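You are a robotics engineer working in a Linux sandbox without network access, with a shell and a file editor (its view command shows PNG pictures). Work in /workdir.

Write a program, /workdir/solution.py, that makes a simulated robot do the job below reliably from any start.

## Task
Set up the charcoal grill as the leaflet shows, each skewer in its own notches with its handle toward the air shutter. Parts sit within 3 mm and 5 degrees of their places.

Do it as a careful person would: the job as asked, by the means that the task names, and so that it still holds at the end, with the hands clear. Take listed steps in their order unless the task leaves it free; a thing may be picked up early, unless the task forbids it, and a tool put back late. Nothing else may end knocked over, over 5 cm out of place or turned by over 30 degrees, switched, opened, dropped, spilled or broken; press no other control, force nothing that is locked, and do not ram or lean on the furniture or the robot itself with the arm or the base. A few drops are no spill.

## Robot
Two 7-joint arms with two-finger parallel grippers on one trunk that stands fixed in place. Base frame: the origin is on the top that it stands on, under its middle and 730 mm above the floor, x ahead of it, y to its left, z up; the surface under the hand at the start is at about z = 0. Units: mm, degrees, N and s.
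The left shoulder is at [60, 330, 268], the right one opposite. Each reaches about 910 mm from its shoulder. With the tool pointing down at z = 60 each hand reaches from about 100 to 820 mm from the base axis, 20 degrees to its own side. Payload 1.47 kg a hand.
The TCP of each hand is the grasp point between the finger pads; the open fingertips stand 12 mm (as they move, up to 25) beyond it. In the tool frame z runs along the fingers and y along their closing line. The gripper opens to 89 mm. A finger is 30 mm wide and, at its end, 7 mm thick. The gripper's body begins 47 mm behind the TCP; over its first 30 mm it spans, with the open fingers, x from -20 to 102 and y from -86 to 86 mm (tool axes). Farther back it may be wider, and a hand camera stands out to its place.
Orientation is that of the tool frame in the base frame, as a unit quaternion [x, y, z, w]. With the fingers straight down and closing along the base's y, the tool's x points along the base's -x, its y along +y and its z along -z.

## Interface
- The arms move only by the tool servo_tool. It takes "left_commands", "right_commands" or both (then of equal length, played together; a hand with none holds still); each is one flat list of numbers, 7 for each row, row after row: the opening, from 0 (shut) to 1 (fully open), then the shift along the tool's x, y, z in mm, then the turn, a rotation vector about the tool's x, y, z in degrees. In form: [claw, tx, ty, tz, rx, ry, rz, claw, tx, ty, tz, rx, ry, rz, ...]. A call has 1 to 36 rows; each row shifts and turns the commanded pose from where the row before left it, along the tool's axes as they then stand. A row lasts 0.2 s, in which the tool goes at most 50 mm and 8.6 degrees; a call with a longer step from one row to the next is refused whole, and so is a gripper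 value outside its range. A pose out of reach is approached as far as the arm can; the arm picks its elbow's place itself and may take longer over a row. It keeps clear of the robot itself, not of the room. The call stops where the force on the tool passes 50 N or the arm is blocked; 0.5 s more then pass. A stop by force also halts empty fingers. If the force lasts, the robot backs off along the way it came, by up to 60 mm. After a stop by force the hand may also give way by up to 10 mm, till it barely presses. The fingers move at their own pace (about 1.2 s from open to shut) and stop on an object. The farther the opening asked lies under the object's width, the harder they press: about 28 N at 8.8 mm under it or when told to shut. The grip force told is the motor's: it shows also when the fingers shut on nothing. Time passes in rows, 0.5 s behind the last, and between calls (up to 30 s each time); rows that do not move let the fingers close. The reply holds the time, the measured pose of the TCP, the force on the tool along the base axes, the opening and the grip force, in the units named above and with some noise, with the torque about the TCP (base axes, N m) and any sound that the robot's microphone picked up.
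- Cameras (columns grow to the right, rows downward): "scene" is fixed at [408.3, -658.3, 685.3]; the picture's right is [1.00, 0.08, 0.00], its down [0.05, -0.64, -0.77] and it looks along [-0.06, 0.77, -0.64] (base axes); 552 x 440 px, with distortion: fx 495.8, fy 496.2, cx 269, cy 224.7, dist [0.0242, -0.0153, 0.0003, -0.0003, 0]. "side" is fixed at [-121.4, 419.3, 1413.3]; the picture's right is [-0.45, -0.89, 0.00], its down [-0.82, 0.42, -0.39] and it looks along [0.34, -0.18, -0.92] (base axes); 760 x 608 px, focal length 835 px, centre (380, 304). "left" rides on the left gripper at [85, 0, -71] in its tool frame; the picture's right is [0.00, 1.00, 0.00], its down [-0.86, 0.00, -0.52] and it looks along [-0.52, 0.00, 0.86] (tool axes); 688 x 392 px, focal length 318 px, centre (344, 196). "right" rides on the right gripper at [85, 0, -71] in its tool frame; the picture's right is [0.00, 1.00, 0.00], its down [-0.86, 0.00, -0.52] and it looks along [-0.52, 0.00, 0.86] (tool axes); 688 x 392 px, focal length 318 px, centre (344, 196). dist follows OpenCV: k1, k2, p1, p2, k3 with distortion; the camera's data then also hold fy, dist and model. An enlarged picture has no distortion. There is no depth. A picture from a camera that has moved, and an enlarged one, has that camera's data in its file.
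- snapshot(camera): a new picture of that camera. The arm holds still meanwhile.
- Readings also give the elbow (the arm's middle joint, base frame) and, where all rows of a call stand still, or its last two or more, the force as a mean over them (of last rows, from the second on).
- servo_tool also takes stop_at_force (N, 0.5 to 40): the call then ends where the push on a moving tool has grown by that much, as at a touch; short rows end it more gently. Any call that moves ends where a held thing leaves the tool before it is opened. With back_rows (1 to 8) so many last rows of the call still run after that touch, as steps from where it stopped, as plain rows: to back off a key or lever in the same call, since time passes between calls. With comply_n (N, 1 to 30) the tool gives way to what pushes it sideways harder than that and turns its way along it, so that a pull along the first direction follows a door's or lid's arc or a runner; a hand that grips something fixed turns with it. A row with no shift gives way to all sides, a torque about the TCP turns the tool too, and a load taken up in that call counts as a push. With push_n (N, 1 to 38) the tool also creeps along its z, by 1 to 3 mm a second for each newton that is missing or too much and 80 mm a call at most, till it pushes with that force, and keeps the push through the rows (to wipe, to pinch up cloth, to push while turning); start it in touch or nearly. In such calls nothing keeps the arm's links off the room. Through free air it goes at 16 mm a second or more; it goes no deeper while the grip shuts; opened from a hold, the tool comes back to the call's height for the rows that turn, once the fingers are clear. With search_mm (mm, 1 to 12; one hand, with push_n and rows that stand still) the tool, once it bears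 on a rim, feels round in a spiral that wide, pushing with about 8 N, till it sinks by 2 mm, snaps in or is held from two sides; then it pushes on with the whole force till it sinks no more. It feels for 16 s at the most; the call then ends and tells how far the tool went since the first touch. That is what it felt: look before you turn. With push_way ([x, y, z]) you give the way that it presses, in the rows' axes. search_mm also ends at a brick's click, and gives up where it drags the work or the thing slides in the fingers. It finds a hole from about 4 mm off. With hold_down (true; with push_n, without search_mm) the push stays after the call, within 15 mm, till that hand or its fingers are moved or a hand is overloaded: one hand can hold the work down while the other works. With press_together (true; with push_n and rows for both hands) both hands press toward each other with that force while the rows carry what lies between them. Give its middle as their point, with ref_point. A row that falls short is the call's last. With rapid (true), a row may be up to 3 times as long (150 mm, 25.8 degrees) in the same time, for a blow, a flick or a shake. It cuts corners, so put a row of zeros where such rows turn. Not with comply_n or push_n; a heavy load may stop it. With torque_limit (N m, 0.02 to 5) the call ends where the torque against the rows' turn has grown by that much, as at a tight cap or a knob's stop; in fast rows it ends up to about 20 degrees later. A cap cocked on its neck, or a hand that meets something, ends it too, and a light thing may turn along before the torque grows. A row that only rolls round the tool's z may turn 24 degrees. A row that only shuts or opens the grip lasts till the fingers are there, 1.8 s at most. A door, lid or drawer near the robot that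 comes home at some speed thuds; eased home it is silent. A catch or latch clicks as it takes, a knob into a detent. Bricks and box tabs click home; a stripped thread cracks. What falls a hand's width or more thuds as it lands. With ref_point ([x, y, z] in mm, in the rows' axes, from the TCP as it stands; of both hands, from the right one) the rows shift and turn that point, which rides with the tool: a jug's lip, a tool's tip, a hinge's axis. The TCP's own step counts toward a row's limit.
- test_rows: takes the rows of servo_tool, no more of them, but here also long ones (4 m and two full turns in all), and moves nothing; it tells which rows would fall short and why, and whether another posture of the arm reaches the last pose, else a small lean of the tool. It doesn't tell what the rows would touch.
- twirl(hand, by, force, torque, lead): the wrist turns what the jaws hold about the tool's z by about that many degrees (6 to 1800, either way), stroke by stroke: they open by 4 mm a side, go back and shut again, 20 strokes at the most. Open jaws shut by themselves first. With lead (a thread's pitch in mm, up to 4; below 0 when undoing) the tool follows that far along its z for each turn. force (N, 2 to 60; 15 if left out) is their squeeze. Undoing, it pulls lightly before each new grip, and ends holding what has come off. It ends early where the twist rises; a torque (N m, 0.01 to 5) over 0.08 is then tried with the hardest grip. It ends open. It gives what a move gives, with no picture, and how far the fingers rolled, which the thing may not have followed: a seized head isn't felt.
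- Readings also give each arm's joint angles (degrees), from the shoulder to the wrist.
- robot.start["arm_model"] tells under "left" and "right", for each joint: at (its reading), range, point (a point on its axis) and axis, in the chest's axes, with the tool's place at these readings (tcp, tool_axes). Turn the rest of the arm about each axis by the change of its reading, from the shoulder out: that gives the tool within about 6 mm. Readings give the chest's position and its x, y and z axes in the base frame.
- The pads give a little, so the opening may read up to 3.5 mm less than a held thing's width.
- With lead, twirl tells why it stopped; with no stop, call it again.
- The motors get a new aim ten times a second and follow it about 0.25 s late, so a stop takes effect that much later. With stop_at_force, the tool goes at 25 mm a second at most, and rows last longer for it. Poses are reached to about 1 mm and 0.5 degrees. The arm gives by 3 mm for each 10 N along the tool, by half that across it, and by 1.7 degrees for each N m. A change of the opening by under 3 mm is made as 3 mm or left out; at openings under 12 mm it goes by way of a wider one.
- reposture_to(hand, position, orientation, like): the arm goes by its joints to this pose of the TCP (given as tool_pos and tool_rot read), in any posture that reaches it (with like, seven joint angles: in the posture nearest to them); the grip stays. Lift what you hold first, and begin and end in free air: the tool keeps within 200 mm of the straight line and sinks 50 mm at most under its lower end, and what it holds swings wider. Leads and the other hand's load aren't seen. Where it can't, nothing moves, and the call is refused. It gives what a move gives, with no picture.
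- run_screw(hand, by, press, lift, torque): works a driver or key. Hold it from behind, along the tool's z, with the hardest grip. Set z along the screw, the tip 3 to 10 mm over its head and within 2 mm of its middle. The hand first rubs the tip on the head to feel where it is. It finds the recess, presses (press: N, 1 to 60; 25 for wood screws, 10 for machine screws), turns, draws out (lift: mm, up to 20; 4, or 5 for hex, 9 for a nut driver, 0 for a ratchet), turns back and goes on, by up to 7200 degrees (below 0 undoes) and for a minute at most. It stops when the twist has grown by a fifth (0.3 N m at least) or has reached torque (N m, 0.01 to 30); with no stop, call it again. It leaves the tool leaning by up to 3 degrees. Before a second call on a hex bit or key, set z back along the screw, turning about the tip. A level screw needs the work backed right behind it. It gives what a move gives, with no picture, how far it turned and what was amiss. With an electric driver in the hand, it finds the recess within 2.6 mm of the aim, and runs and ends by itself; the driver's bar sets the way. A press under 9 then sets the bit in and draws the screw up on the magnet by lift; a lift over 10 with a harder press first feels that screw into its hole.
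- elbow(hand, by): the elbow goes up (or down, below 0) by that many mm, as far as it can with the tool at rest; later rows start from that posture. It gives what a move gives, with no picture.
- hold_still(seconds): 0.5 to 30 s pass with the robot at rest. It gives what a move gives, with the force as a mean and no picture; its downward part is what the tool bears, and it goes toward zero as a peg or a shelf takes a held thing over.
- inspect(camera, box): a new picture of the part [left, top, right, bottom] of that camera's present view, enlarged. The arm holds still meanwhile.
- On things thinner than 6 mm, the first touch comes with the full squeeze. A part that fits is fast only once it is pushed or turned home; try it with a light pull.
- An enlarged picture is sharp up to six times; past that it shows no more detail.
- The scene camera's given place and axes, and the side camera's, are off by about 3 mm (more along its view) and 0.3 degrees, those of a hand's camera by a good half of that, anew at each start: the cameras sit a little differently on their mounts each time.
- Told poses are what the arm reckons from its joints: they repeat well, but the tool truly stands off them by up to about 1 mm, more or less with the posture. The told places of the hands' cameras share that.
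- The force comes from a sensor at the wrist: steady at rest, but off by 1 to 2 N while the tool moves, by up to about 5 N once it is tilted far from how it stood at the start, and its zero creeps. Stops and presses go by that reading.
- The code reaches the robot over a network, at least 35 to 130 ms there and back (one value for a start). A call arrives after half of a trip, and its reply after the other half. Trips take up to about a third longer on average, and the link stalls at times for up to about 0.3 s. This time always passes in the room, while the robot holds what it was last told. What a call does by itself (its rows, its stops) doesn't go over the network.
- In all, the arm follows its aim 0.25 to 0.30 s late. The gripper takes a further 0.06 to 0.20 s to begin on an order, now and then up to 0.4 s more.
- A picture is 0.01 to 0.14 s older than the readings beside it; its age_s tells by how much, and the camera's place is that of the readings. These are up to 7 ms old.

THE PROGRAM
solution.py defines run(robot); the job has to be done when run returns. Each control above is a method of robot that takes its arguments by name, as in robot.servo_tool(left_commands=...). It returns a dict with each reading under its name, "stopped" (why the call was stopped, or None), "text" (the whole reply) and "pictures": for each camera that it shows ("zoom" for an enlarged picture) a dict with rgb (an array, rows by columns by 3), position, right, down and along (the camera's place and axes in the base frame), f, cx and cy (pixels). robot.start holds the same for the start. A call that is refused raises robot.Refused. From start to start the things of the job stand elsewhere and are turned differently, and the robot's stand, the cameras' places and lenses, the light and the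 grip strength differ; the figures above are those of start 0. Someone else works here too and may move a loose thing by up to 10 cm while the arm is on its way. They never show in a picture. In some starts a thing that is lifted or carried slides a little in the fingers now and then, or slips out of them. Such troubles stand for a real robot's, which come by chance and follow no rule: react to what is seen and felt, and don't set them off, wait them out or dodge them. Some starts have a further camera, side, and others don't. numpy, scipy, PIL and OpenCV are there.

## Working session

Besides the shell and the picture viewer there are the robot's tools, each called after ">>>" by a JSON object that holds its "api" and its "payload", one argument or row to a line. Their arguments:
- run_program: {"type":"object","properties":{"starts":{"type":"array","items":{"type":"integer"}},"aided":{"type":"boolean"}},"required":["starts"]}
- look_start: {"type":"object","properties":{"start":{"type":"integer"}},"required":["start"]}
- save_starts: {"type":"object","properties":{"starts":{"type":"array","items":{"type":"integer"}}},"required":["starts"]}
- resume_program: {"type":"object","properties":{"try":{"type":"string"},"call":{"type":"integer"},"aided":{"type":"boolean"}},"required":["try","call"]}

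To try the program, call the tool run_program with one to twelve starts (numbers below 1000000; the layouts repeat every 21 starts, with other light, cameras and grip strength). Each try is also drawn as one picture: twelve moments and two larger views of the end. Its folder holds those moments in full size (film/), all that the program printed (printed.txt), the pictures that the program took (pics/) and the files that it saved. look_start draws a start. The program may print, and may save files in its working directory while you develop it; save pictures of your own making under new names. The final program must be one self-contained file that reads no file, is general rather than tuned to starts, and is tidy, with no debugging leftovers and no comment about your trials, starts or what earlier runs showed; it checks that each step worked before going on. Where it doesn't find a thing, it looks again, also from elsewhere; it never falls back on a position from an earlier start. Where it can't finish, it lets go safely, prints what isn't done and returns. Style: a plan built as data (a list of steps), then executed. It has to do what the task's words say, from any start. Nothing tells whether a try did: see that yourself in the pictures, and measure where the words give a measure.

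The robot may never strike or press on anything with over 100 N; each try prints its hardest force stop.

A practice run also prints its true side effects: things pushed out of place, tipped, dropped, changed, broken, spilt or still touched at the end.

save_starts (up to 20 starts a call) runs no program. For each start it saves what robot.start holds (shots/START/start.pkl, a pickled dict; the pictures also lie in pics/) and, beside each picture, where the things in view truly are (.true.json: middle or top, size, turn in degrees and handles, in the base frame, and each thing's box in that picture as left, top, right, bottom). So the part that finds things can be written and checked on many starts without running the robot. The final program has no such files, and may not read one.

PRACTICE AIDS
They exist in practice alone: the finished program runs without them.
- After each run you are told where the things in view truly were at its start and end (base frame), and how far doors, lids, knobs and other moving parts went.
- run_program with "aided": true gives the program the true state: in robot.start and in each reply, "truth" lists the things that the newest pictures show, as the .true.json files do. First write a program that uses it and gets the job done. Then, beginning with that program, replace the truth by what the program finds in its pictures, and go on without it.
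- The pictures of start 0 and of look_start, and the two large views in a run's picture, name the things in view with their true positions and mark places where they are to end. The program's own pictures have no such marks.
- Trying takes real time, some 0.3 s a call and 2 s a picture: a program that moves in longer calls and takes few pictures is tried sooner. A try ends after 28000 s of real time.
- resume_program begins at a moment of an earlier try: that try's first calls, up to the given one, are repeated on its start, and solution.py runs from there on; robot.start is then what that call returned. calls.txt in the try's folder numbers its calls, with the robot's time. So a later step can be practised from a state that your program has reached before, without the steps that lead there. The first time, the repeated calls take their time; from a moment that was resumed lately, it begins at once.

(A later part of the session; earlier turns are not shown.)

```bash
cd /workdir && cat src/h_job.py
```

```text
# ---------------------------------------------------------------- the job

@dataclass(eq=False)
class Step:
    name: str
    kind: Kind
    place: np.ndarray       # in the grill's frame
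    entry: float            # how high above its place the part first comes near the grill
    drop: float = 0.0       # how far it slides down its guides by itself
    snug: bool = False      # it goes into a slot, which may have to be felt for
    aside: float = 0.0      # how far in front of its place it comes down, to pass the top of the wall
    lead: float = 0.0       # how far its foot leans toward that wall, which then guides it into the slot

    def admits(self, place, T, within=2.0):
        """Whether the part at T counts as in its place; one in a slot does anywhere within the slot's play."""
        error, points = offset(place, T), self.kind.shape.points
        if self.snug:
            return norm(apply(T, points) - apply(place, points), axis=1).max() < 6
        return norm(error[:2]) < within and error[2] < 2.5 and norm(error[3:]) < 4


SCENE = [('grill', GRILL, None), ('leaflet', LEAFLET, None), ('rail holder', HOLDER, None), ('shutter stand', STAND, None),
         ('plate', PLATE, None), ('grate', GRATE, None), ('pepper skewer', PEPPER, PLATE), ('chicken skewer', CHICKEN, PLATE),
         ('meatball skewer', MEATBALL, PLATE), ('rail', RAIL, HOLDER), ('rail', RAIL, HOLDER),
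         ('charcoal stick', CHARCOAL, PLATE), ('charcoal stick', CHARCOAL, PLATE), ('air shutter', SHUTTER, PLATE)]

PLAN = [
    Step('air shutter into its guides', SHUTTER, pose((0, -70, 14)), entry=48, drop=29, snug=True, aside=7, lead=2),
    Step('grate onto the ledges', GRATE, pose((0, 0, 66)), entry=46.2, snug=True),
    Step('first charcoal stick onto the grate', CHARCOAL, pose((-61.2, 0, 85), z=90), entry=6),
    Step('second charcoal stick onto the grate', CHARCOAL, pose((61.2, 0, 85), z=90), entry=6),
    Step('back rail into its brackets', RAIL, pose((0, 58.5, 112.2)), entry=10.4, snug=True),
    Step('front rail into its brackets', RAIL, pose((0, -58.5, 112.2)), entry=10.4, snug=True),
    Step('chicken skewer into the left notches', CHICKEN, pose((-65, -0.5, 130)), entry=8),
    Step('pepper skewer into the middle notches', PEPPER, pose((0, -0.5, 130)), entry=8),
    Step('meatball skewer into the right notches', MEATBALL, pose((65, -0.3, 130)), entry=8),
]
CARRY = 160         # the height at which a part's lowest point travels
TRIES = 12          # for each step
GUARD = 8           # N; a way down through free air ends at this push


def approach(tool, by):
    """The pose so far back from a grasp, on the steepest way that keeps the thing between the fingers."""
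    return pose(by * unit(Z - tool[2, 1] * tool[:3, 1])) @ tool


def from_above(T, grasps):
    """A cost that rules out the grasps which do not come from above on a thing in this pose."""
    return np.array([0 if (T @ grasp.tool)[2, 2] < -0.3 else np.inf for grasp in grasps])


def touches(thing, ways):
    """Grasps that only set the shut fingers on top of a thing, closing along each of the ways."""
    points = apply(thing.pose, surface_points(thing.kind.shape.boxes, 3))
    top = np.r_[thing.middle[:2], points[np.argsort(norm((points - thing.middle)[:, :2], axis=1))[:20], 2].max()]
    return when_lying(thing.pose, [touch for way in ways for aside in (0, 4.5, -4.5)
                                   for touch in grasps(top + aside * way, [way], 0, abs(aside) / 3)])


def shoves(thing, way):
    """Grasps that set the shut fingers just behind a thing, to push it along a way; best with the camera in front."""
    points, across = apply(thing.pose, surface_points(thing.kind.shape.boxes, 3)), np.cross(Z, way)
    points = points[np.abs((points - thing.middle) @ across) < 8]
    rear = points[points @ way < (points @ way).min() + 5]
    tips = np.r_[(rear.mean(0) - 22 * way)[:2], max(rear[:, 2].min(), 0) + 5]
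    return when_lying(thing.pose, [shove for closing, cost in ((-across, 0), (across, 2))
                                   for shove in grasps(tips, [closing], 0, cost, (0, 15, -15, 30, -30), (0,), tips[2], deep=True)])


def lift(kind, T):
    """How far a thing is raised from a pose before it travels."""
    return max(CARRY - apply(T, kind.shape.points)[:, 2].min(), 90)


class Job:
    def __init__(self, robot):
        self.body = Body(robot)
        self.eyes = Eyes(self.body)
        self.things = self.body.things
        self.parts = {}                 # the part that each step has put into the grill
        self.setbacks = Counter()       # of the hands and the grasps, in the present step

    @property
    def grill(self):
        return self.things[0]

    def places(self, step):
        """The poses in which a step's part may be let go."""
        return [raised(self.grill.pose @ step.place @ twin, step.drop) for twin in step.kind.twins]

    # -- choosing

    def costs(self, hand, thing, poses, grasps):
        """How awkward each grasp is (inf: impossible) on the thing in each of the poses, and on the way up from them."""
        body, other = self.body, self.body.other(hand)
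        tools = np.array([T @ grasp.tool for T in poses for grasp in grasps])
        holding = np.array([hand.opening if hand.load else grasp.opening for grasp in grasps] * len(poses))
        joints, costs = hand.arm.solve(tools)
        for share in np.linspace(0, 1, 5):
            openings = holding if share < 1 else np.full(len(tools), FULL_OPENING)
            for opening in np.unique(openings[costs < np.inf]):
                rows = np.flatnonzero((costs < np.inf) & (openings == opening))
                joints[rows], strains = hand.arm.solve(raised(tools[rows], share * lift(thing.kind, poses[0])), joints[rows])
                gaps = body.gaps(hand, joints[rows], opening, body.parking(other), [thing]).T
                tight = np.where((gaps > [0.5, 0, 28]).all(1), ((np.maximum([6, 0, 70] - gaps, 0) / [3, 1, 15]) ** 2).sum(1), np.inf)
                costs[rows] = np.maximum(costs[rows], strains + tight)
        habits = [grasp.cost / 2 + self.setbacks[hand] + self.setbacks[grasp] for grasp in grasps]
        return costs.reshape(len(poses), len(grasps)) + habits

    def pick_costs(self, thing, T):
        """For both hands, how awkward each grasp is on the thing lying in a pose."""
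        grasps = thing.kind.grasps
        return np.array([self.costs(hand, thing, [T], grasps)[0] for hand in self.body.hands]) + from_above(T, grasps)

    def put_costs(self, hand, thing, step, grasps):
        """How awkward it is to bring a thing to its place once the hand holds it by each of the grasps."""
        costs = self.costs(hand, thing, self.places(step), grasps).min(0)
        for i, grasp in enumerate(grasps):
            if grasp.successors:
                costs[i] = min(self.put_costs(self.body.other(hand), thing, step, grasp.successors).min(), ASIDE / 2)
        return costs

    def choose(self, thing, step):
        """The hand and the grasp for a thing, and spots to lay it on first if it cannot go straight to its place.

        None if it gives no hold."""
        hands, grasps = self.body.hands, thing.kind.grasps

        def cheapest(costs):
            h, g = np.unravel_index(costs.argmin(), costs.shape)
            return hands[h], grasps[g]

        picks = self.pick_costs(thing, thing.pose)
        if picks.min() == np.inf:
            return None
        puts = np.array([self.put_costs(hand, thing, step, grasps) for hand in hands])
        if puts.min() == np.inf:
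            raise Trouble(f'no hand can get at the place for the {thing.name}')
        direct = picks + puts
        note('choose', thing.name, cheapest(direct)[0].name, direct.min(0).argmin(), 0, 'cost', direct.min().round(1), 'pick', picks.min(1).round(1), 'put', puts.min(1).round(1))  #D
        if direct.min() < min(picks.min() + (puts + from_above(thing.pose, grasps)).min() + 5, ASIDE):
            return *cheapest(direct), []
        free = self.free_spots(thing, cheapest(picks)[1])
        puts += from_above(free[0], grasps)
        useful = np.unique(np.r_[np.argsort(picks.min(0))[:3], np.argsort(puts.min(0))[:3]])
        for spots in np.array_split(free, 4):
            there = np.array([self.costs(hand, thing, spots, [grasps[i] for i in useful]) for hand in hands])
            bring, fetch = there + picks[:, None, useful], (there + puts[:, None, useful]).min((0, 2))
            both = bring + np.where(fetch < direct.min() - 4, fetch, np.inf)[:, None]
            if both.min() < 2 * (picks.min() + puts.min()) + 8:
                h, s, g = np.unravel_index(both.argmin(), both.shape)
                note('stage', hands[h].name, useful[g], spots[s][:3, 3], both.min())  #D
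                return hands[h], grasps[useful[g]], [spots[s]]
        return (*cheapest(direct), []) if direct.min() < np.inf else (*cheapest(picks), free)

    def room(self, thing, poses):
        """How far a thing would be from everything but the table in each of the poses."""
        obstacles = [*solids(self.eyes.others(thing)), *self.body.walls, TRUNK, *(hand.arm.column for hand in self.body.hands)]
        return clearance(obstacles, apply(np.array(poses), thing.kind.shape.faces[:80]), enough=70.0)

    def choose_slide(self, thing):
        """The hand, the touch and the shift that best bring a thing to where it gives a hold. Pushing it is surer than drawing it."""
        ways, random = [pose(z=heading(thing.pose[:, 0]) + turn)[:3, 0] for turn in range(0, 360, 30)], self.eyes.random
        on_top, doubt, options = touches(thing, ways), random.uniform(25, 45), []
        moves = [(length * way, on_top, doubt) for way in ways for length in (25, 50)]
        moves += [(length * way, shoves(thing, way), 0) for way in ways[::3] for length in (25, 50, 100)]
        for shift, holds, cost in moves:
            room = self.room(thing, [pose(share * shift + 2 * Z) @ thing.pose for share in np.linspace(0, 1, 8)])
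            if room.min() > min(room[0], 1) - 0.5 and self.eyes.on_table(thing.middle + shift):
                cost += min(self.pick_costs(thing, pose(shift) @ thing.pose).min(), 2 * ASIDE)
                options.append((room[-1] / 5 - cost + random.uniform(0, 5), shift, holds))
        for _, shift, holds in ranked(options):
            poses = [pose(share * shift) @ thing.pose for share in (0, 0.5, 1)]
            costs = np.array([self.costs(hand, thing, poses, holds).sum(0) for hand in self.body.hands])
            if costs.min() < np.inf:
                h, g = np.unravel_index(costs.argmin(), costs.shape)
                note('push' if holds[g].deep else 'drag', shift, self.body.hands[h].name, g, costs.min(), len(options))  #D
                return self.body.hands[h], holds[g], shift
        raise Trouble(f'no hand can get at the {thing.name}')

    def free_spots(self, thing, grasp):
        """Poses in which the thing could be let go on the table, those with the most room about them first.

        If the grasp suits none of its sides, it is set down as it hangs."""
        eyes, side = self.eyes, min(thing.kind.sides, key=lambda side: (side @ grasp.tool)[2, 2])
        if (side @ grasp.tool)[2, 2] > -0.75:
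            side = thing.kind.grounded(DOWN @ inv(grasp.tool))
        grid = [(x, y, 0) for x in range(180, 620, 40) for y in np.arange(eyes.low[1] + 130, eyes.high[1] - 130, 40)]
        spots = np.array([pose(at, z=yaw) @ side for at in grid for yaw in range(0, 360, 30)])
        room = self.room(thing, spots)
        merit = room - np.abs(spots[:, 1, 3]) / 8 - np.abs(spots[:, 0, 3] - 400) / 8 + np.random.default_rng(0).uniform(0, 30, len(room))
        return spots[room > 20][np.argsort(-merit[room > 20])][:240]

    def easiest(self, hand, poses):
        """Which of the poses the hand can best bring its load to."""
        costs = self.costs(hand, hand.load, poses, [hand.grasp])[:, 0] + [norm(offset(hand.load.pose, T)) / 180 for T in poses]
        if costs.min() == np.inf:
            raise Trouble(f'the {hand.name} hand cannot bring the {hand.load.name} there')
        return poses[costs.argmin()]

    # -- handling

    def hover(self, hand, tool, height):
        """Travels to a height above a pose of the tool, in the posture that leads straight down to it."""
        above = raised(tool, height)
        self.body.park(self.body.other(hand))
        self.body.travel(hand, above, hand.arm.solve(above, hand.arm.solve(tool)[0])[0][0])

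    def close_in(self, hand, thing, grasp):
        """Brings the fingers to just above a grasp, measuring the thing on the way. Returns the tool's pose for that grasp."""
        body, eyes, planned = self.body, self.eyes, thing.pose
        self.hover(hand, thing.pose @ grasp.tool, lift(thing.kind, thing.pose))
        eyes.review([eyes.picture(hand)])
        note('from above', offset(planned, thing.pose))  #D
        if norm(offset(planned, thing.pose)[:3]) > 6 or self.costs(hand, thing, [thing.pose], [grasp])[0, 0] == np.inf:
            raise Trouble(f'the {thing.name} or something beside it has been moved')
        body.set_fingers(hand, grasp.opening)
        body.move(hand, approach(thing.pose @ grasp.tool, 45), 5, stop_at_force=GUARD)
        T, sureness, _ = eyes.check(thing, [eyes.picture(hand)], 1.5)
        note('before grasp', offset(thing.pose, T), sureness)  #D
        if sureness > FAINT and norm(T[:3, 3] - thing.pose[:3, 3]) < 6:
            thing.pose = T
        elif grasp.width:
            raise Trouble(f'the {thing.name} has been moved')
        body.adjust(hand, approach(thing.pose @ grasp.tool, 40))
        return thing.pose @ grasp.tool

    def descend(self, hand, thing, grasp):
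        """Brings the fingers round a thing, or beside it."""
        tool = self.close_in(hand, thing, grasp)
        if self.body.follow(hand, [tool], 4, stop_at_force=5):
            if hand.tool[2, 3] > tool[2, 3] + 3:
                raise Trouble(f'the fingers met something beside the {thing.name}')
        elif grasp.deep:
            self.body.follow(hand, [raised(tool, -7)], 1.2, stop_at_force=2.5)
        note('at grasp', offset(tool, hand.tool), hand.force)  #D

    def pick(self, hand, thing, grasp):
        self.descend(hand, thing, grasp)
        self.take(hand, thing, grasp)
        self.body.move(hand, raised(hand.tool, 45), 5 if grasp.soft else 8)
        self.see_load(hand, self.eyes.picture(hand))
        self.rise(hand)

    def slide(self, thing):
        """Shifts a thing a little way with the shut fingers: from behind, or pressed lightly on top of it."""
        hand, touch, shift = self.choose_slide(thing)
        body, thing.fallen = self.body, True
        if touch.deep:
            self.descend(hand, thing, touch)
            body.follow(hand, [raised(hand.tool, 1), pose(shift + 4.5 * unit(shift) + Z) @ hand.tool], 3, stop_at_force=9)
        elif body.follow(hand, [raised(self.close_in(hand, thing, touch), -7)], 1.5, stop_at_force=2.5):
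< truncated lines 256-286 >
...hape, T, [picture], (shift, 0.3, shift, 0.3, turn, 0.3), self.eyes.others(thing), pads)

        T, sureness, share = fitted(0, 0, 1.5, thing.kind.play)
        if share < 0.1:
            return
        rival = 0 if thing.kind is SHUTTER else max(fitted(x, z, 5, 7.5)[1] for x in (0, 13, -13) for z in (0, 13))
        note('in hand', offset(inv(hand.taken), inv(T) @ hand.tool)[[0, 2, 4]], offset(hand.grasp.tool, inv(hand.taken))[[0, 2, 4]], sureness, rival, hand.force)  #D
        if rival > 1.6 * sureness + 0.03 or sureness < FAINT / 2:
            raise Trouble(f'the {thing.name} has slid in the fingers')
        if norm(offset(expected, T)[:3]) < 2.5:
            T = expected @ nudge(offset(expected, T) / 2)
        else:
            hand.taken = inv(hand.tool) @ T
        thing.pose, hand.grip = T, inv(hand.tool) @ T

    def hand_over(self, giver, step):
        """Passes the load to the other hand, in the air before the trunk. Returns that hand."""
        body, thing, taker, grasps = self.body, giver.load, self.body.other(giver), giver.grasp.successors
        mine, theirs = giver.grasp.tool[:3], grasps[0].tool[:3]
        across, up = unit(mine[:, 2] - theirs[:, 2]) * taker.side, unit(-mine[:, 2] - theirs[:, 2])
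        between = inv(frame((mine[:, 3] + theirs[:, 3]) / 2, np.cross(across, up), across, up))
        spots = [pose((x, y, 300), x=roll, z=yaw) @ between for x in (320, 420) for y in (-60, 0, 60) for roll in (-20, 0, 20) for yaw in (-25, 0, 25)]
        costs = self.costs(giver, thing, spots, [giver.grasp]) + self.costs(taker, thing, spots, grasps)
        costs += np.minimum(self.put_costs(taker, thing, step, grasps), ASIDE)
        s, g = np.unravel_index(costs.argmin(), costs.shape)
        note('meeting', spots[s][:3, 3], heading(spots[s][:, 0]), g, costs.min())  #D
        body.travel(giver, spots[s] @ inv(giver.grip))
        body.travel(taker, thing.pose @ grasps[g].tool @ pose(-85 * Z))
        try:
            body.set_fingers(taker, grasps[g].opening + 8)
            for back in (40, 0):
                T, sureness, _ = measure(thing.kind.shape, thing.pose, [self.eyes.picture(taker)], (3, 2, 1.5, 1, 2, 1), (), thing.pose)
                note('to take', offset(thing.pose, T), sureness)  #D
                if sureness < FAINT:
                    raise Trouble(f'the {thing.name} has slid in the fingers')
                giver.grip = inv(giver.tool) @ T
                body.move(taker, T @ grasps[g].tool @ pose(-back * Z), 4, stop_at_force=5)
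            self.take(taker, thing, grasps[g])
        finally:
            leaver = giver if taker.load else taker
            leaver.load = None
            body.set_fingers(leaver, min(leaver.opening + 20, FULL_OPENING))
            body.follow(leaver, [leaver.tool @ pose(-90 * Z)], 10)
            body.set_fingers(leaver, FULL_OPENING)
        return taker

    def lower(self, hand, goal, step):
        """Lowers the load gently from just above its entry to the goal. Tells whether it got there."""
        body, entry = self.body, step.entry - step.drop + 3
        tool = goal @ inv(hand.grip)
        body.move(hand, raised(tool, entry), 5, stop_at_force=GUARD)
        body.adjust(hand, raised(tool, entry))
        note('entry', offset(raised(goal, entry), hand.load.pose), hand.force, hand.moment)  #D
        if step.lead:
            return self.into_guides(hand, goal @ pose(step.lead * Y, x=math.degrees(step.lead / hand.grasp.tool[2, 3])), entry)
        for feeling in (False, False, True, True) if step.snug else (False, False):
            if feeling:
                body.feel_down(hand)
            else:
                body.follow(hand, [raised(tool, -1.5)], 1.2, stop_at_force=4)
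            error = offset(goal, hand.load.pose)
            note('felt' if feeling else 'lowered', error, hand.force, hand.moment)  #D
            if error[2] < (2.5 if step.snug else 4):
                return norm(error[:2]) < 6 and abs(error[5]) < 2.3
        return False

    def into_guides(self, hand, goal, entry):
        """Leans the load's foot on the wall and lowers it to the goal; while it stands on the guides, it is drawn along their tops.

        Tells whether it is then held from the side, as it is only between the guides."""
        body, across = self.body, goal[:3, 0]
        aim = tool = goal @ inv(hand.grip)
        body.follow(hand, [raised(tool, entry)], 1.2, stop_at_force=4)
        note('leant', offset(raised(goal, entry), hand.load.pose), hand.force, hand.moment)  #D
        for aside in (1, 2, 0.5, -1, -2, -3, -1.5, 0, 1.5, 3):
            body.follow(hand, [raised(aim, -1.5)], 1.2, stop_at_force=4)
            note('lowered', offset(goal, hand.load.pose), hand.force, hand.moment)  #D
            height = hand.tool[2, 3] - tool[2, 3]
            if height < 2.5:
                return bool(body.follow(hand, [pose(4 * across) @ hand.tool], 0.4, stop_at_force=3))
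            if height < entry - 6:
                aim = raised(hand.tool, -height)
            else:
                aim = pose(aside * across) @ tool
                body.press(hand, raised(aim, height), 0.4)
                note('drawn', offset(goal, hand.load.pose), hand.force, hand.moment)  #D
        return False

    def rise(self, hand):
        """Lifts the load straight up to where it can travel."""
        self.body.move(hand, raised(hand.tool, max(CARRY - apply(hand.load.pose, hand.load.kind.shape.points)[:, 2].min(), 0)), 10)

    def withdraw(self, hand):
        """Lets go and takes the hand straight up into free air."""
        hand.load = None
        if hand.opening > 1:
            self.body.set_fingers(hand, min(max(hand.opening + 12, hand.asked), FULL_OPENING))
        self.body.follow(hand, [raised(hand.tool, max(CARRY + 25 - hand.tool[2, 3], 45))], 10)
        self.body.set_fingers(hand, FULL_OPENING)

    def over_grill(self, hand, step, wary):
        """Brings the load over its place, measuring the grip and the grill. Returns the place; if wary, only if the grill shows there."""
        place, pictures = inv(self.grill.pose) @ self.easiest(hand, self.places(step)), []

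        def tool():
            return self.grill.pose @ pose(-step.aside * Y) @ place @ inv(hand.grip)

        self.hover(hand, tool(), lift(step.kind, place))
        for height in (None, step.entry - step.drop + 8):
            if height:
                self.body.move(hand, raised(tool(), height), 5, stop_at_force=GUARD)
            pictures.append(self.eyes.picture(hand))
            self.see_load(hand, pictures[-1])
            T, sureness, _ = self.eyes.check(self.grill, pictures, 1.5)
            note('grill', offset(self.grill.pose, T), sureness)  #D
            if sureness > FAINT:
                self.eyes.shift(self.grill, T)
            elif wary:
                return None
        return self.grill.pose @ place

    def insert(self, hand, step):
        thing = hand.load
        for first in (True, False):
            goal = self.over_grill(hand, step, wary=first)
            if goal is not None and self.lower(hand, goal, step):
                thing.pose, thing.seated, self.parts[step] = raised(goal, -step.drop), True, thing
                return self.withdraw(hand)
            self.rise(hand)
            if first:
                self.eyes.locate(self.grill)
        raise Trouble(f'the {thing.name} does not go in')

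    def lay_down(self, hand, spot):
        self.hover(hand, spot @ inv(hand.grip), lift(hand.load.kind, spot))
        self.eyes.review([self.eyes.picture(hand)])
        if clearance(solids(self.eyes.others(hand.load)), apply(spot, hand.load.kind.shape.points)[None])[0] < 8:
            raise Trouble(f'the spot for the {hand.load.name} is no longer free')
        tool = spot @ inv(hand.grip)
        if not self.body.follow(hand, [raised(tool, 25)], 5, stop_at_force=4):
            self.body.follow(hand, [raised(tool, -3)], 1.5, stop_at_force=4)
        note('laid', offset(spot, hand.load.pose))  #D
        hand.load.pose = spot
        self.withdraw(hand)

    def clear_hands(self):
        """Lays what the hands hold on a free spot, or as a last resort right below, and takes them up into free air."""
        for hand in self.body.hands:
            for skip in range(4):
                with suppress(Trouble):
                    if hand.load:
                        self.rise(hand)
                        self.lay_down(hand, self.easiest(hand, self.free_spots(hand.load, hand.grasp)[skip::4]))
            with suppress(Trouble):
                if hand.load:
                    self.body.follow(hand, [raised(hand.tool, -hand.tool[2, 3])], 4, stop_at_force=5)
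            with suppress(Trouble):
                if hand.asked < FULL_OPENING or hand.tool[2, 3] < CARRY:
                    self.withdraw(hand)

    # -- carrying out the plan

    def gauge(self, thing, place, pictures):
        """Fits a part about its place; a stick or a skewer also further along its length. Returns its pose and the sureness."""
        shape, others = thing.kind.shape, self.eyes.others(thing)
        T, sureness, _ = measure(shape, place, pictures, (2, 2, 2, 1, 1, 1), others)
        if thing.kind.round:
            further, rival, _ = measure(shape, slid(shape, T, pictures, solids(others), 15), pictures, (2, 2, 2, 1, 1, 1), others)
            if rival > 1.2 * sureness:
                return further, rival
        return T, sureness

    def in_place(self, step, pictures, fresh):
        """Whether the pictures show a step's part in its place or surely out of it; None if they leave that open.

        A part that has only just been let go is out of its place also if they show the place without it."""
        thing = self.parts[step]
        in_view = colour_match(thing.kind.shape, thing.pose, pictures, solids(self.eyes.others(thing)))[1] > 0.4
        T, sureness = self.gauge(thing, thing.pose, pictures)
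        if sureness < FAINT and (fresh or in_view):
            sureness, T = self.eyes.sightings(replace(thing, fallen=True), pictures, 60)[0]
        note('PLACED' if fresh else '  still', step.name, offset(thing.pose, T), sureness, in_view)  #D
        if sureness > FAINT / 2 and step.admits(thing.pose, T, 2.0 if fresh else 2.7):
            return True
        return False if sureness > SURE or fresh and in_view else None

    def verify(self, step, fresh):
        """Looks at the part of a step, and again if in doubt; out of its place, it counts as not done. Returns the pictures."""
        eyes, thing, pictures = self.eyes, self.parts[step], []
        near = eyes.nearest_hand(thing.middle)
        for hand, distance in ((near, 280), (near, 230), (self.body.other(near), 280)):
            pictures += eyes.look(hand, thing.middle, distance, besides=pictures)
            T, sureness, _ = eyes.check(self.grill, pictures)
            if sureness > 1.3 * FAINT:
                eyes.shift(self.grill, T)
            else:
                eyes.locate(self.grill)
                pictures = eyes.look(near, thing.middle, distance)
            pictures = eyes.aligned(pictures, self.grill)
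            if verdict := self.in_place(step, pictures, fresh):
                break
        if verdict is False:
            print(f'{step.name}: the {thing.name} is not in its place')
            del self.parts[step]
            thing.seated, thing.fallen = False, True
        return pictures

    def dropped_in(self, step, thing):
        """Whether a part that was lost right over its place has come to lie in it. If so, the step counts as done."""
        eyes, place = self.eyes, self.grill.pose @ step.place
        middle = apply(place, thing.kind.shape.middle)
        if not thing.fallen or norm((middle - thing.middle)[:2]) > 25:
            return False
        pictures = eyes.aligned(eyes.look(eyes.nearest_hand(middle), middle, 280), self.grill)
        T, sureness = self.gauge(thing, place, pictures)
        note('dropped in?', offset(place, T), sureness)  #D
        if sureness > SURE and step.admits(place, T):
            thing.pose, thing.seated, self.parts[step] = place, True, thing
        return thing.seated

    def attempt(self, step, wary):
        """One try at a step: its part is put in its place, or else laid out so that the next try can do that.

        A wary try takes only a very plain sight for the part, short of searching the whole table."""
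        loose = [thing for thing in self.things if thing.kind is step.kind and not thing.seated]
        thing = min(loose, key=lambda thing: norm(thing.middle - self.grill.middle))
        if self.dropped_in(step, thing):
            return self.review(step)
        self.eyes.locate(thing, 1.7 * SURE if wary else SURE)
        choice = self.choose(thing, step)
        if choice is None or self.setbacks[choice[1]] > 2:
            self.setbacks.clear()
            return self.slide(thing)
        hand, grasp, spots = choice
        try:
            self.pick(hand, thing, grasp)
            if len(spots):
                return self.lay_down(hand, self.easiest(hand, spots))
            self.insert(self.hand_over(hand, step) if grasp.successors else hand, step)
        except Trouble:
            self.setbacks.update([hand, grasp])
            thing.fallen = True
            raise
        self.review(step)

    def review(self, step):
        """Makes sure of a step that has just been done, and of the earlier ones."""
        pictures = self.verify(step, fresh=True)
        for earlier in [earlier for earlier in self.parts if earlier is not step and self.in_place(earlier, pictures, False) is False]:
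            self.verify(earlier, fresh=False)

    def get_bearings(self):
        """Before the first part goes in, finds all the things and measures the grill from near by."""
        if not self.things:
            self.eyes.survey(SCENE)
        if not self.parts:
            self.eyes.locate(self.grill)

    def carry_out(self, plan):
        tries, failures = Counter(), 0
        while (step := next((step for step in plan if step not in self.parts), None)) and tries[step] < TRIES:
            if not tries[step]:
                self.setbacks.clear()
            try:
                self.get_bearings()
                self.attempt(step, wary=failures % 3 == 2)
                tries[step], failures = tries[step] + 1, 0
            except Trouble as trouble:
                tries[step], failures = tries[step] + trouble.tries, failures + 1
                print(f'{step.name}: {trouble}')
                note('TROUBLE', trouble)  #D
                self.clear_hands()


def run(robot):
    job = Job(robot)
    try:
        job.carry_out(PLAN)
    except Exception as reason:
        print(f'Giving up: {reason}')
        note(traceback.format_exc())  #D
    job.clear_hands()
    missing = [step.name for step in PLAN if step not in job.parts]
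    print('Not done: ' + '; '.join(missing) if missing else 'The grill is set up.')
```

```bash
cd /workdir && cat src/a_geometry.py src/b_shapes.py src/c_arm.py
```

```text
import copy
import itertools
import math
from collections import Counter
from contextlib import suppress
from dataclasses import dataclass, replace
from functools import cached_property, lru_cache

import cv2
import numpy as np
from numpy.linalg import inv, norm
from scipy.spatial.transform import Rotation


# ---------------------------------------------------------------- geometry (mm, degrees; poses are 4 x 4)

def unit(v):
    v = np.asarray(v, float)
    return v / np.maximum(norm(v, axis=-1, keepdims=True), 1e-9)


def pose(at=(0, 0, 0), x=0.0, y=0.0, z=0.0):
    """The pose at a point, turned about the fixed x, y and z axes in that order."""
    T = np.eye(4)
    T[:3, :3] = Rotation.from_euler('xyz', [x, y, z], degrees=True).as_matrix()
    T[:3, 3] = at
    return T


X, Y, Z = np.eye(3)
AS_IS, HALF_TURN = pose(), pose(z=180)


def frame(at, *axes):
    """The pose at a point whose axes are nearest to the three given ones."""
    u, _, vt = np.linalg.svd(np.column_stack(axes))
    T = np.eye(4)
    T[:3, :3], T[:3, 3] = u @ vt, at
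    return T


def nudge(step):
    """The pose made of a shift and a rotation vector in degrees."""
    T = np.eye(4)
    T[:3, :3], T[:3, 3] = Rotation.from_rotvec(step[3:], degrees=True).as_matrix(), step[:3]
    return T


def offset(A, B):
    """The shift and rotation vector that lead from A to B, in A's axes."""
    D = inv(A) @ B
    return np.r_[D[:3, 3], Rotation.from_matrix(D[:3, :3]).as_rotvec(degrees=True)]


def raised(T, by):
    return pose((0, 0, by)) @ T


def apply(T, points):
    return np.asarray(points, float) @ np.swapaxes(T[..., :3, :3], -1, -2) + (T[:3, 3] if T.ndim == 2 else T[:, None, :3, 3])


def heading(v):
    return math.degrees(math.atan2(v[1], v[0]))


def box(x, y, z, bevel=0.0):
    """A box from its three ranges; a single number is a range to both sides of zero."""
    ranges = np.array([(-r, r) if np.isscalar(r) else sorted(r) for r in (x, y, z)], float)
    return np.r_[ranges.mean(1), np.ptp(ranges, axis=1) / 2, bevel]


def mirrored(b, axes):
    """A box together with its mirror images along the named axes."""
    signs = itertools.product(*[(1, -1) if a in axes else (1,) for a in 'xyz'])
    return [np.r_[b[:3] * s, b[3:]] for s in signs]


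def distance_to(boxes, points):
    """Signed distance from each point to the nearest of the boxes."""
    q = np.abs(points[..., None, :] - boxes[:, :3]) - boxes[:, 3:6]
    return (norm(np.maximum(q, 0), axis=-1) + np.minimum(q.max(-1), 0)).min(-1)


def hidden_by(boxes, points, eye, grow=0.0):
    """Which of the points the boxes hide from the eye."""
    ray = (eye - points)[:, None, :]
    ray = np.where(np.abs(ray) < 1e-6, 1e-6, ray)
    middle, half = (boxes[:, :3] - points[:, None, :]) / ray, (boxes[:, 3:6] + grow) / np.abs(ray)
    return (np.maximum((middle - half).max(-1), 0) < np.minimum((middle + half).min(-1), 1)).any(-1)


def surface_points(boxes, spacing):
    points = []
    for b in boxes:
        grid = np.stack(np.meshgrid(*[np.linspace(-1, 1, int(2 * h / spacing) + 2) for h in b[3:6]]), -1).reshape(-1, 3)
        points.append(b[:3] + b[3:6] * grid[np.abs(grid).max(1) > 0.999])
    return np.vstack(points)


def clearance(obstacles, points, radii=0.0, enough=40.0):
    """For each row of points, how far they all stay from the obstacles, each a pose and its boxes."""
    radii = np.broadcast_to(radii, points.shape[:2])
    middles = points.mean(1)
    spans = (norm(points - middles[:, None], axis=-1) + radii).max(1)
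    least = np.full(len(points), enough)
    for T, boxes in obstacles:
        low, high = (boxes[:, :3] - boxes[:, 3:6]).min(0), (boxes[:, :3] + boxes[:, 3:6]).max(0)
        bounds, back = np.r_[(low + high) / 2, (high - low) / 2][None], inv(T)
        rows = np.flatnonzero(distance_to(bounds, apply(back, middles)) - spans < least)
        if len(rows):
            local = apply(back, points[rows])
            gaps = distance_to(bounds, local) - radii[rows]
            near = gaps < least[rows, None]
            gaps[near] = distance_to(boxes, local[near]) - radii[rows][near]
            least[rows] = np.minimum(least[rows], gaps.min(1))
    return least


def ball_gaps(points, radii, balls, sizes):
    """For each row of points, how far they all stay from the balls."""
    return ((norm(points[:, :, None] - balls, axis=-1) - sizes).min(2) - radii).min(1)


# ---------------------------------------------------------------- shapes

# Brightness, red over green and green over blue, as logarithms relative to the table: mean and spread.
COLOURS = {
    'table': ((0.0, 0.0, 0.0), (0.5, 0.04, 0.04)),
    'clay': ((-0.2, 0.16, 0.28), (0.9, 0.06, 0.11)),
    'umber': ((-1.2, 0.19, 0.2), (0.6, 0.09, 0.13)),
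    'wood': ((-0.25, 0.39, 0.43), (0.6, 0.08, 0.1)),
    'white': ((0.55, 0.06, 0.06), (0.3, 0.05, 0.06)),
    'steel': ((0.0, 0.07, 0.09), (0.8, 0.04, 0.05)),
    'polished': ((0.35, 0.04, 0.04), (0.7, 0.05, 0.08)),
    'iron': ((-1.3, 0.02, -0.01), (0.6, 0.1, 0.1)),
    'coal': ((-0.95, 0.04, 0.0), (0.45, 0.06, 0.07)),
    'rubber': ((-1.0, 0.06, 0.07), (0.5, 0.1, 0.1)),
    'bamboo': ((0.3, 0.15, 0.28), (0.5, 0.07, 0.12)),
    'chicken': ((-0.25, 0.5, 0.66), (0.6, 0.1, 0.16)),
    'leek': ((0.35, 0.0, 0.31), (0.5, 0.06, 0.1)),
    'pepper': ((-0.55, -0.5, 0.86), (0.8, 0.16, 0.3)),
    'meat': ((-0.8, 0.52, 0.39), (0.6, 0.1, 0.13)),
}
PALETTE = np.array(list(COLOURS.values()), np.float32)
STEEL, GLINT = list(COLOURS).index('steel'), np.array([(0.6, 0.01, -0.02), (0.25, 0.03, 0.035)], np.float32)
COAL = list(COLOURS).index('coal')
ROUND = 2.5     # an edge with a larger radius shows only as a silhouette


def likeness(colours, kind):
    """How well colours match the palette's entry, from 0 to 1. Steel may also glint."""
    def mismatch(entry):
        return (((colours - entry[..., 0, :]) / entry[..., 1, :]) ** 2).sum(-1)

    least = mismatch(PALETTE[kind])
    if np.any(kind == STEEL):
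        least = np.where(kind == STEEL, np.minimum(least, mismatch(GLINT)), least)
    return 1 / (1 + least / 4) ** 2


def edge(start, end, normals, radius=0.0, spacing=3.0):
    """Samples along an edge between two faces: centre of its rounding, direction, both normals, radius."""
    length = norm(end - start)
    count = max(1, int(length / spacing)) if length > 2 else 0
    inset = radius * (normals[0] + normals[1]) / (1 + normals[0] @ normals[1])
    rows = np.tile(np.r_[start - inset, unit(end - start), normals[0], normals[1], radius], (count, 1))
    rows[:, :3] += (np.arange(count)[:, None] + 0.5) / max(count, 1) * (end - start)
    return rows


def prism(corners, y, radius=0.0):
    """The edges of a polygon in the x-z plane (corners anticlockwise) drawn out over the range y."""
    corners = np.array([(x, 0, z) for x, z in corners], float)
    ends = np.array([(0, y[0], 0), (0, y[1], 0)], float)
    sides = unit(np.roll(corners, -1, 0) - corners)
    normals = np.cross((0, 1, 0), sides)
    rows = []
    for i, corner in enumerate(corners):
        if normals[i - 1] @ sides[i] < 0:
            rows.append(edge(corner + ends[0], corner + ends[1], (normals[i - 1], normals[i]), radius))
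        for end, way in zip(ends, (-1, 1)):
            rows.append(edge(corner + end, corners[(i + 1) % len(corners)] + end, (normals[i], np.array([0, way, 0])), radius))
    return np.vstack(rows)


def box_edges(b):
    """The edges of a box; a well-rounded one is given by its outline from above."""
    (x0, y0, z0), (x1, y1, z1) = b[:3] - b[3:6], b[:3] + b[3:6]
    if b[6] < ROUND:
        return prism([(x0, z0), (x1, z0), (x1, z1), (x0, z1)], (y0, y1), b[6])
    turns, up = np.radians(np.arange(5, 360, 10)), np.array([0, 0, 1])
    out = np.c_[np.cos(turns), np.sin(turns), 0 * turns]
    return np.c_[b[:3] + np.sign(out) * (b[3:6] - b[6]), np.cross(up, out), unit(0.2 * out + up), unit(0.2 * out - up),
                 np.full(len(out), b[6])]


class Shape:
    """A rigid thing made of pieces: a colour, its boxes and, where those are too coarse, its true edges."""

    def __init__(self, *pieces, bulk=()):
        kinds = [list(COLOURS).index(piece[0]) for piece in pieces]
        self.boxes = np.array([b for piece in pieces for b in piece[1]] + list(bulk))
        self.cores = self.boxes - 0.43 * self.boxes[:, 6:] * [0, 0, 0, 1, 1, 1, 0]
        self.points = surface_points(self.cores, 12)
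        owners = np.repeat(kinds, [len(piece[1]) for piece in pieces])
        inner = self.cores[:len(owners)] - [0, 0, 0, 1.2, 1.2, 1.2, 0]
        faces = surface_points(inner, 2 + np.ptp(self.points, axis=0).max() / 50)
        self.faces, self.middle = np.random.default_rng(0).permutation(faces)[:300], faces.mean(0)
        self.face_colours = owners[np.argmin([distance_to(b[None], self.faces) for b in inner], 0)]
        edges = [np.vstack(given or [self.without_seams(box_edges(b)) for b in solid]) for _, solid, *given in pieces]
        self.edges, self.colours = np.vstack(edges), np.repeat(kinds, [len(e) for e in edges])
        low, size = self.edges[:, :3].min(0), np.ptp(self.edges[:, :3], axis=0) + 1e-6
        flat = ((self.edges[:, :3] - low) / size - 0.5)[:, np.argsort(size)[1:]]
        crosswise = np.abs(self.edges[:, 3 + size.argmax()]) < 0.8
        self.sectors = np.rint(np.arctan2(*flat.T) / np.pi * 4).astype(int) % 8 + 8 * crosswise + 16 * self.colours

    def without_seams(self, edges):
        """Leaves out the edges that lie inside the thing or where two of its boxes join flush."""
        centres, _, n1, n2, radius = np.split(edges, [3, 6, 9, 12], 1)
        a, b, c = (distance_to(self.boxes, centres + (radius + 0.6) * way) < 0 for way in (n1 - n2, n2 - n1, n1 + n2))
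        return edges[(radius[:, 0] > ROUND) | ~((a ^ b) & ~c | a & b)]

    def facing(self, eye):
        """Which of the face samples the eye sees."""
        return ~hidden_by(self.cores, self.faces + 2.5 * unit(eye - self.faces), eye)

    def outline(self, eye):
        """Each edge sample as the eye sees it: its point, the way out of the body, and whether it shows."""
        centres, along, n1, n2, radius = np.split(self.edges, [3, 6, 9, 12], 1)
        sight = eye - centres
        f1, f2 = (sight * n1).sum(1) > 0, (sight * n2).sum(1) > 0
        side = unit(np.cross(along, sight))
        side *= np.sign((side * (n1 + n2)).sum(1, keepdims=True))
        out = np.where((f1 ^ f2)[:, None], side, unit(n1 + n2))
        points = centres + radius * out
        shows = (f1 ^ f2) | f1 & (radius[:, 0] < ROUND)
        shows[shows] = ~hidden_by(self.cores, points[shows] + 0.1 * out[shows], eye)
        return points, side, shows


# ---------------------------------------------------------------- the robot's body

DOWN = pose(y=180)
CAMERA = frame([85, 0, -71], [0, 1, 0], [-.856, 0, -.517], [-.517, 0, .856])
FULL_OPENING = 88.8
FOLDED = ((-30, 130), (-50, 140), (-10, 110), (-40, 110))       # shoulder and elbow angles that hold the hand high
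PARKED = ((120, 25, 70), (105, 0, 85), (100, -25, 115), (50, -25, 115), (35, -30, 120))    # outward turn first
EFFORT = np.array([1, 1.5, 1, 1.5, 0.7, 0.7, 0.4])              # how much a degree of each joint counts
TABLE = (np.eye(4), np.array([box(2000, 2000, (-200, 0))]))
GRIPPER = np.array([box((-60, 110), 88, (-150, 25))])           # all the room that a hand takes, in tool axes
TRUNK = (np.eye(4), np.array([box((-120, 55), 55, (0, 125)), box((-300, 30), 30, (0, 1200))]))


def fingertip(opening):
    """How far the fingertips stand beyond the TCP; they swing on 55 mm links."""
    return math.sqrt(55 ** 2 - (opening / 2 - 8.9) ** 2) - 30


def finger_boxes(opening):
    half, tip = opening / 2, fingertip(opening)
    return np.array(mirrored(box(15.5, (half, half + 7), (tip - 41, tip)), 'y')
                    + mirrored(box(12, (half, half + 14), (tip - 41, tip - 11)), 'y')
                    + mirrored(box(14, (max(half - 8, 3), half + 24), (-47, tip - 41)), 'y'))


def finger_shape():
    """The edges of the open fingers, in tool axes."""
    rows = []
    for side in (Y, -Y):
        for start, end, normals in (((15.5, 51.8, 2), (15.5, 51.8, 8), (X, side)), ((15.5, 46.8, 9.45), (15.5, 49.9, 9.45), (X, Z)),
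                                    ((-11, 44.4, 9.85), (11, 44.4, 9.85), (-side, Z)), ((7, 59.1, -19), (7, 59.1, -3), (X, side)),
                                    ((-14.15, 44.4, -22), (-14.15, 44.4, 6), (-side, -X))):
            rows.append(edge(start * (X + side + Z), end * (X + side + Z), normals, spacing=0.8))
    return Shape(('rubber', [box(2, 2, 2)], *rows))


@lru_cache(None)
def hand_points(opening):
    """Points over the gripper, in tool axes, with the room that each one needs."""
    elbow = 52 + 0.4 * opening
    body = mirrored(box(7, (40, elbow), (-80, -36 - 0.28 * opening)), 'y') + [
        box(27, 53, (-100, -46)), box(38, 53, (-150, -100)), box((-58, -30), 24, (-123, -84))]
    camera = apply(CAMERA, surface_points([box(15, 15, (-29, 0))], 15))
    fingers, rest = surface_points(finger_boxes(opening), 11), np.vstack([surface_points(body, 24), camera])
    return np.vstack([fingers, rest]), np.r_[np.zeros(len(fingers)), np.full(len(rest), 5.0)]


class Arm:
    """Kinematics of one arm, for many postures at once."""

    def __init__(self, model, chest):
        self.reading = np.array(model['at'])
        self.low, self.high = np.array(model['range']).T
        self.points, self.axes = np.array(model['point']) + chest, unit(model['axis'])
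        self.tool = frame(np.array(model['tcp']) + chest, *model['tool_axes'])
        self.shoulder, self.sense = self.points[0], np.sign(self.axes[0, 2])
        self.column = (pose(self.shoulder * [1, 1, 0]), np.array([box(64, 48, (0, 330)), box(48, 64, (0, 330))]))

    def forward(self, joints):
        """The tool's poses, and a point and the direction of every joint's axis."""
        turns = np.radians(np.atleast_2d(joints) - self.reading)[..., None, None]
        T = np.tile(np.eye(4), (len(turns), 1, 1))
        points, axes = [], []
        for i, (point, axis) in enumerate(zip(self.points, self.axes)):
            K, R = np.cross(np.eye(3), axis), T[:, :3, :3].copy()
            points.append(R @ point + T[:, :3, 3])
            axes.append(R @ axis)
            T[:, :3, :3] = R @ (np.eye(3) + np.sin(turns[:, i]) * K + (1 - np.cos(turns[:, i])) * (K @ K))
            T[:, :3, 3] = points[-1] - T[:, :3, :3] @ point
        return T @ self.tool, np.stack(points, 1), np.stack(axes, 1)

    def solve(self, goals, near=None):
        """Joint angles for the goals, with the elbow up, and the strain of each posture (inf: out of reach)."""
        goals = np.reshape(goals, (-1, 4, 4))
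        if near is None:
            wrist = goals[:, :3, 3] - 247 * goals[:, :3, 2] - self.shoulder
            q = np.tile([0., -20, 0, 120, 0, 80, 0], (len(goals), 1))
            q[:, 0] = self.sense * np.degrees(np.arctan2(wrist[:, 1], wrist[:, 0]))
            D = np.swapaxes(self.forward(q)[0][:, :3, :3], 1, 2) @ goals[:, :3, :3]
            q[:, 6] = self.sense * np.degrees(np.arctan2(D[:, 1, 0] - D[:, 0, 1], D[:, 0, 0] + D[:, 1, 1]))
        else:
            q = np.array(np.broadcast_to(near, (len(goals), 7)))
        for i in range(30):
            T, points, axes = self.forward(q)
            turn = Rotation.from_matrix(goals[:, :3, :3] @ np.swapaxes(T[:, :3, :3], 1, 2)).as_rotvec()
            error = np.hstack([goals[:, :3, 3] - T[:, :3, 3], 250 * turn])[..., None]
            Jt = np.radians(np.concatenate([np.cross(axes, T[:, None, :3, 3] - points), 250 * axes], 2))
            J = np.swapaxes(Jt, 1, 2)
            inverse = Jt @ inv(J @ Jt + 0.03 * np.eye(6))
            wish = (-q * [0, 0, 0.6, 0, 0, 0, 0] + 2 * (np.clip(q, self.low + 8, self.high - 8) - q) * [1, 1, 1, 1, 1, 1, 0])
            wish = wish[..., None] * (i < 25)
            step = (inverse @ (error - J @ wish) + wish)[..., 0]
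            q += step / np.maximum(1, np.abs(step).max(1, keepdims=True) / 25)
            q[:, :6] = np.clip(q[:, :6], self.low[:6], self.high[:6])
        if near is None:
            q[:, 6] = (q[:, 6] + 180) % 360 - 180
        spare = np.minimum(q - self.low, self.high - q)
        strain = ((np.maximum([30, 20, 30, 12, 30, 30, 35] - spare, 0) / [20, 12, 20, 8, 20, 20, 20]) ** 2).sum(1)
        strain += (np.maximum(50 - q[:, 3], 0) / 15) ** 2 + (np.maximum(25 - q[:, 5], 0) / 20) ** 2
        strain += (q[:, 2] / 60) ** 2 + (q[:, 4] / 90) ** 2
        reached = (norm(error[..., 0], axis=1) < 0.5) & (spare.min(1) > 1.5) & (spare[:, 6] > 10) & (q[:, 3] > 30)
        return q, np.where(reached, strain, np.inf)

    def link_spheres(self, joints):
        """The tool's poses, and balls that cover the arm from the shoulder to the gripper."""
        T, points, axes = self.forward(joints)
        shoulder, elbow, wrist = points[:, 1], points[:, 3], points[:, 5]
        forearm = axes[:, 4] * np.sign(((wrist - elbow) * axes[:, 4]).sum(1, keepdims=True))
        balls = [(shoulder + 80 * self.sense * axes[:, 1], 30), ((shoulder + elbow) / 2, 100), (elbow, 110)]
        balls += [(wrist - back * forearm, radius) for back, radius in ((0, 75), (70, 80), (140, 85), (210, 75), (280, 80))]
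        balls += [(T[:, :3, 3] - back * T[:, :3, 2], 52) for back in (170, 215, 260)]
        return T, np.stack([b[0] for b in balls], 1), np.array([b[1] for b in balls], float)


def view(eye, target, toward):
    """The tool's pose that looks from eye at target, with the fingers on the side of the heading toward."""
    along = unit(np.subtract(target, eye))
    right = unit(np.cross(pose(z=toward)[:3, 0], along))
    return frame(eye, right, np.cross(along, right), along) @ inv(CAMERA)
```

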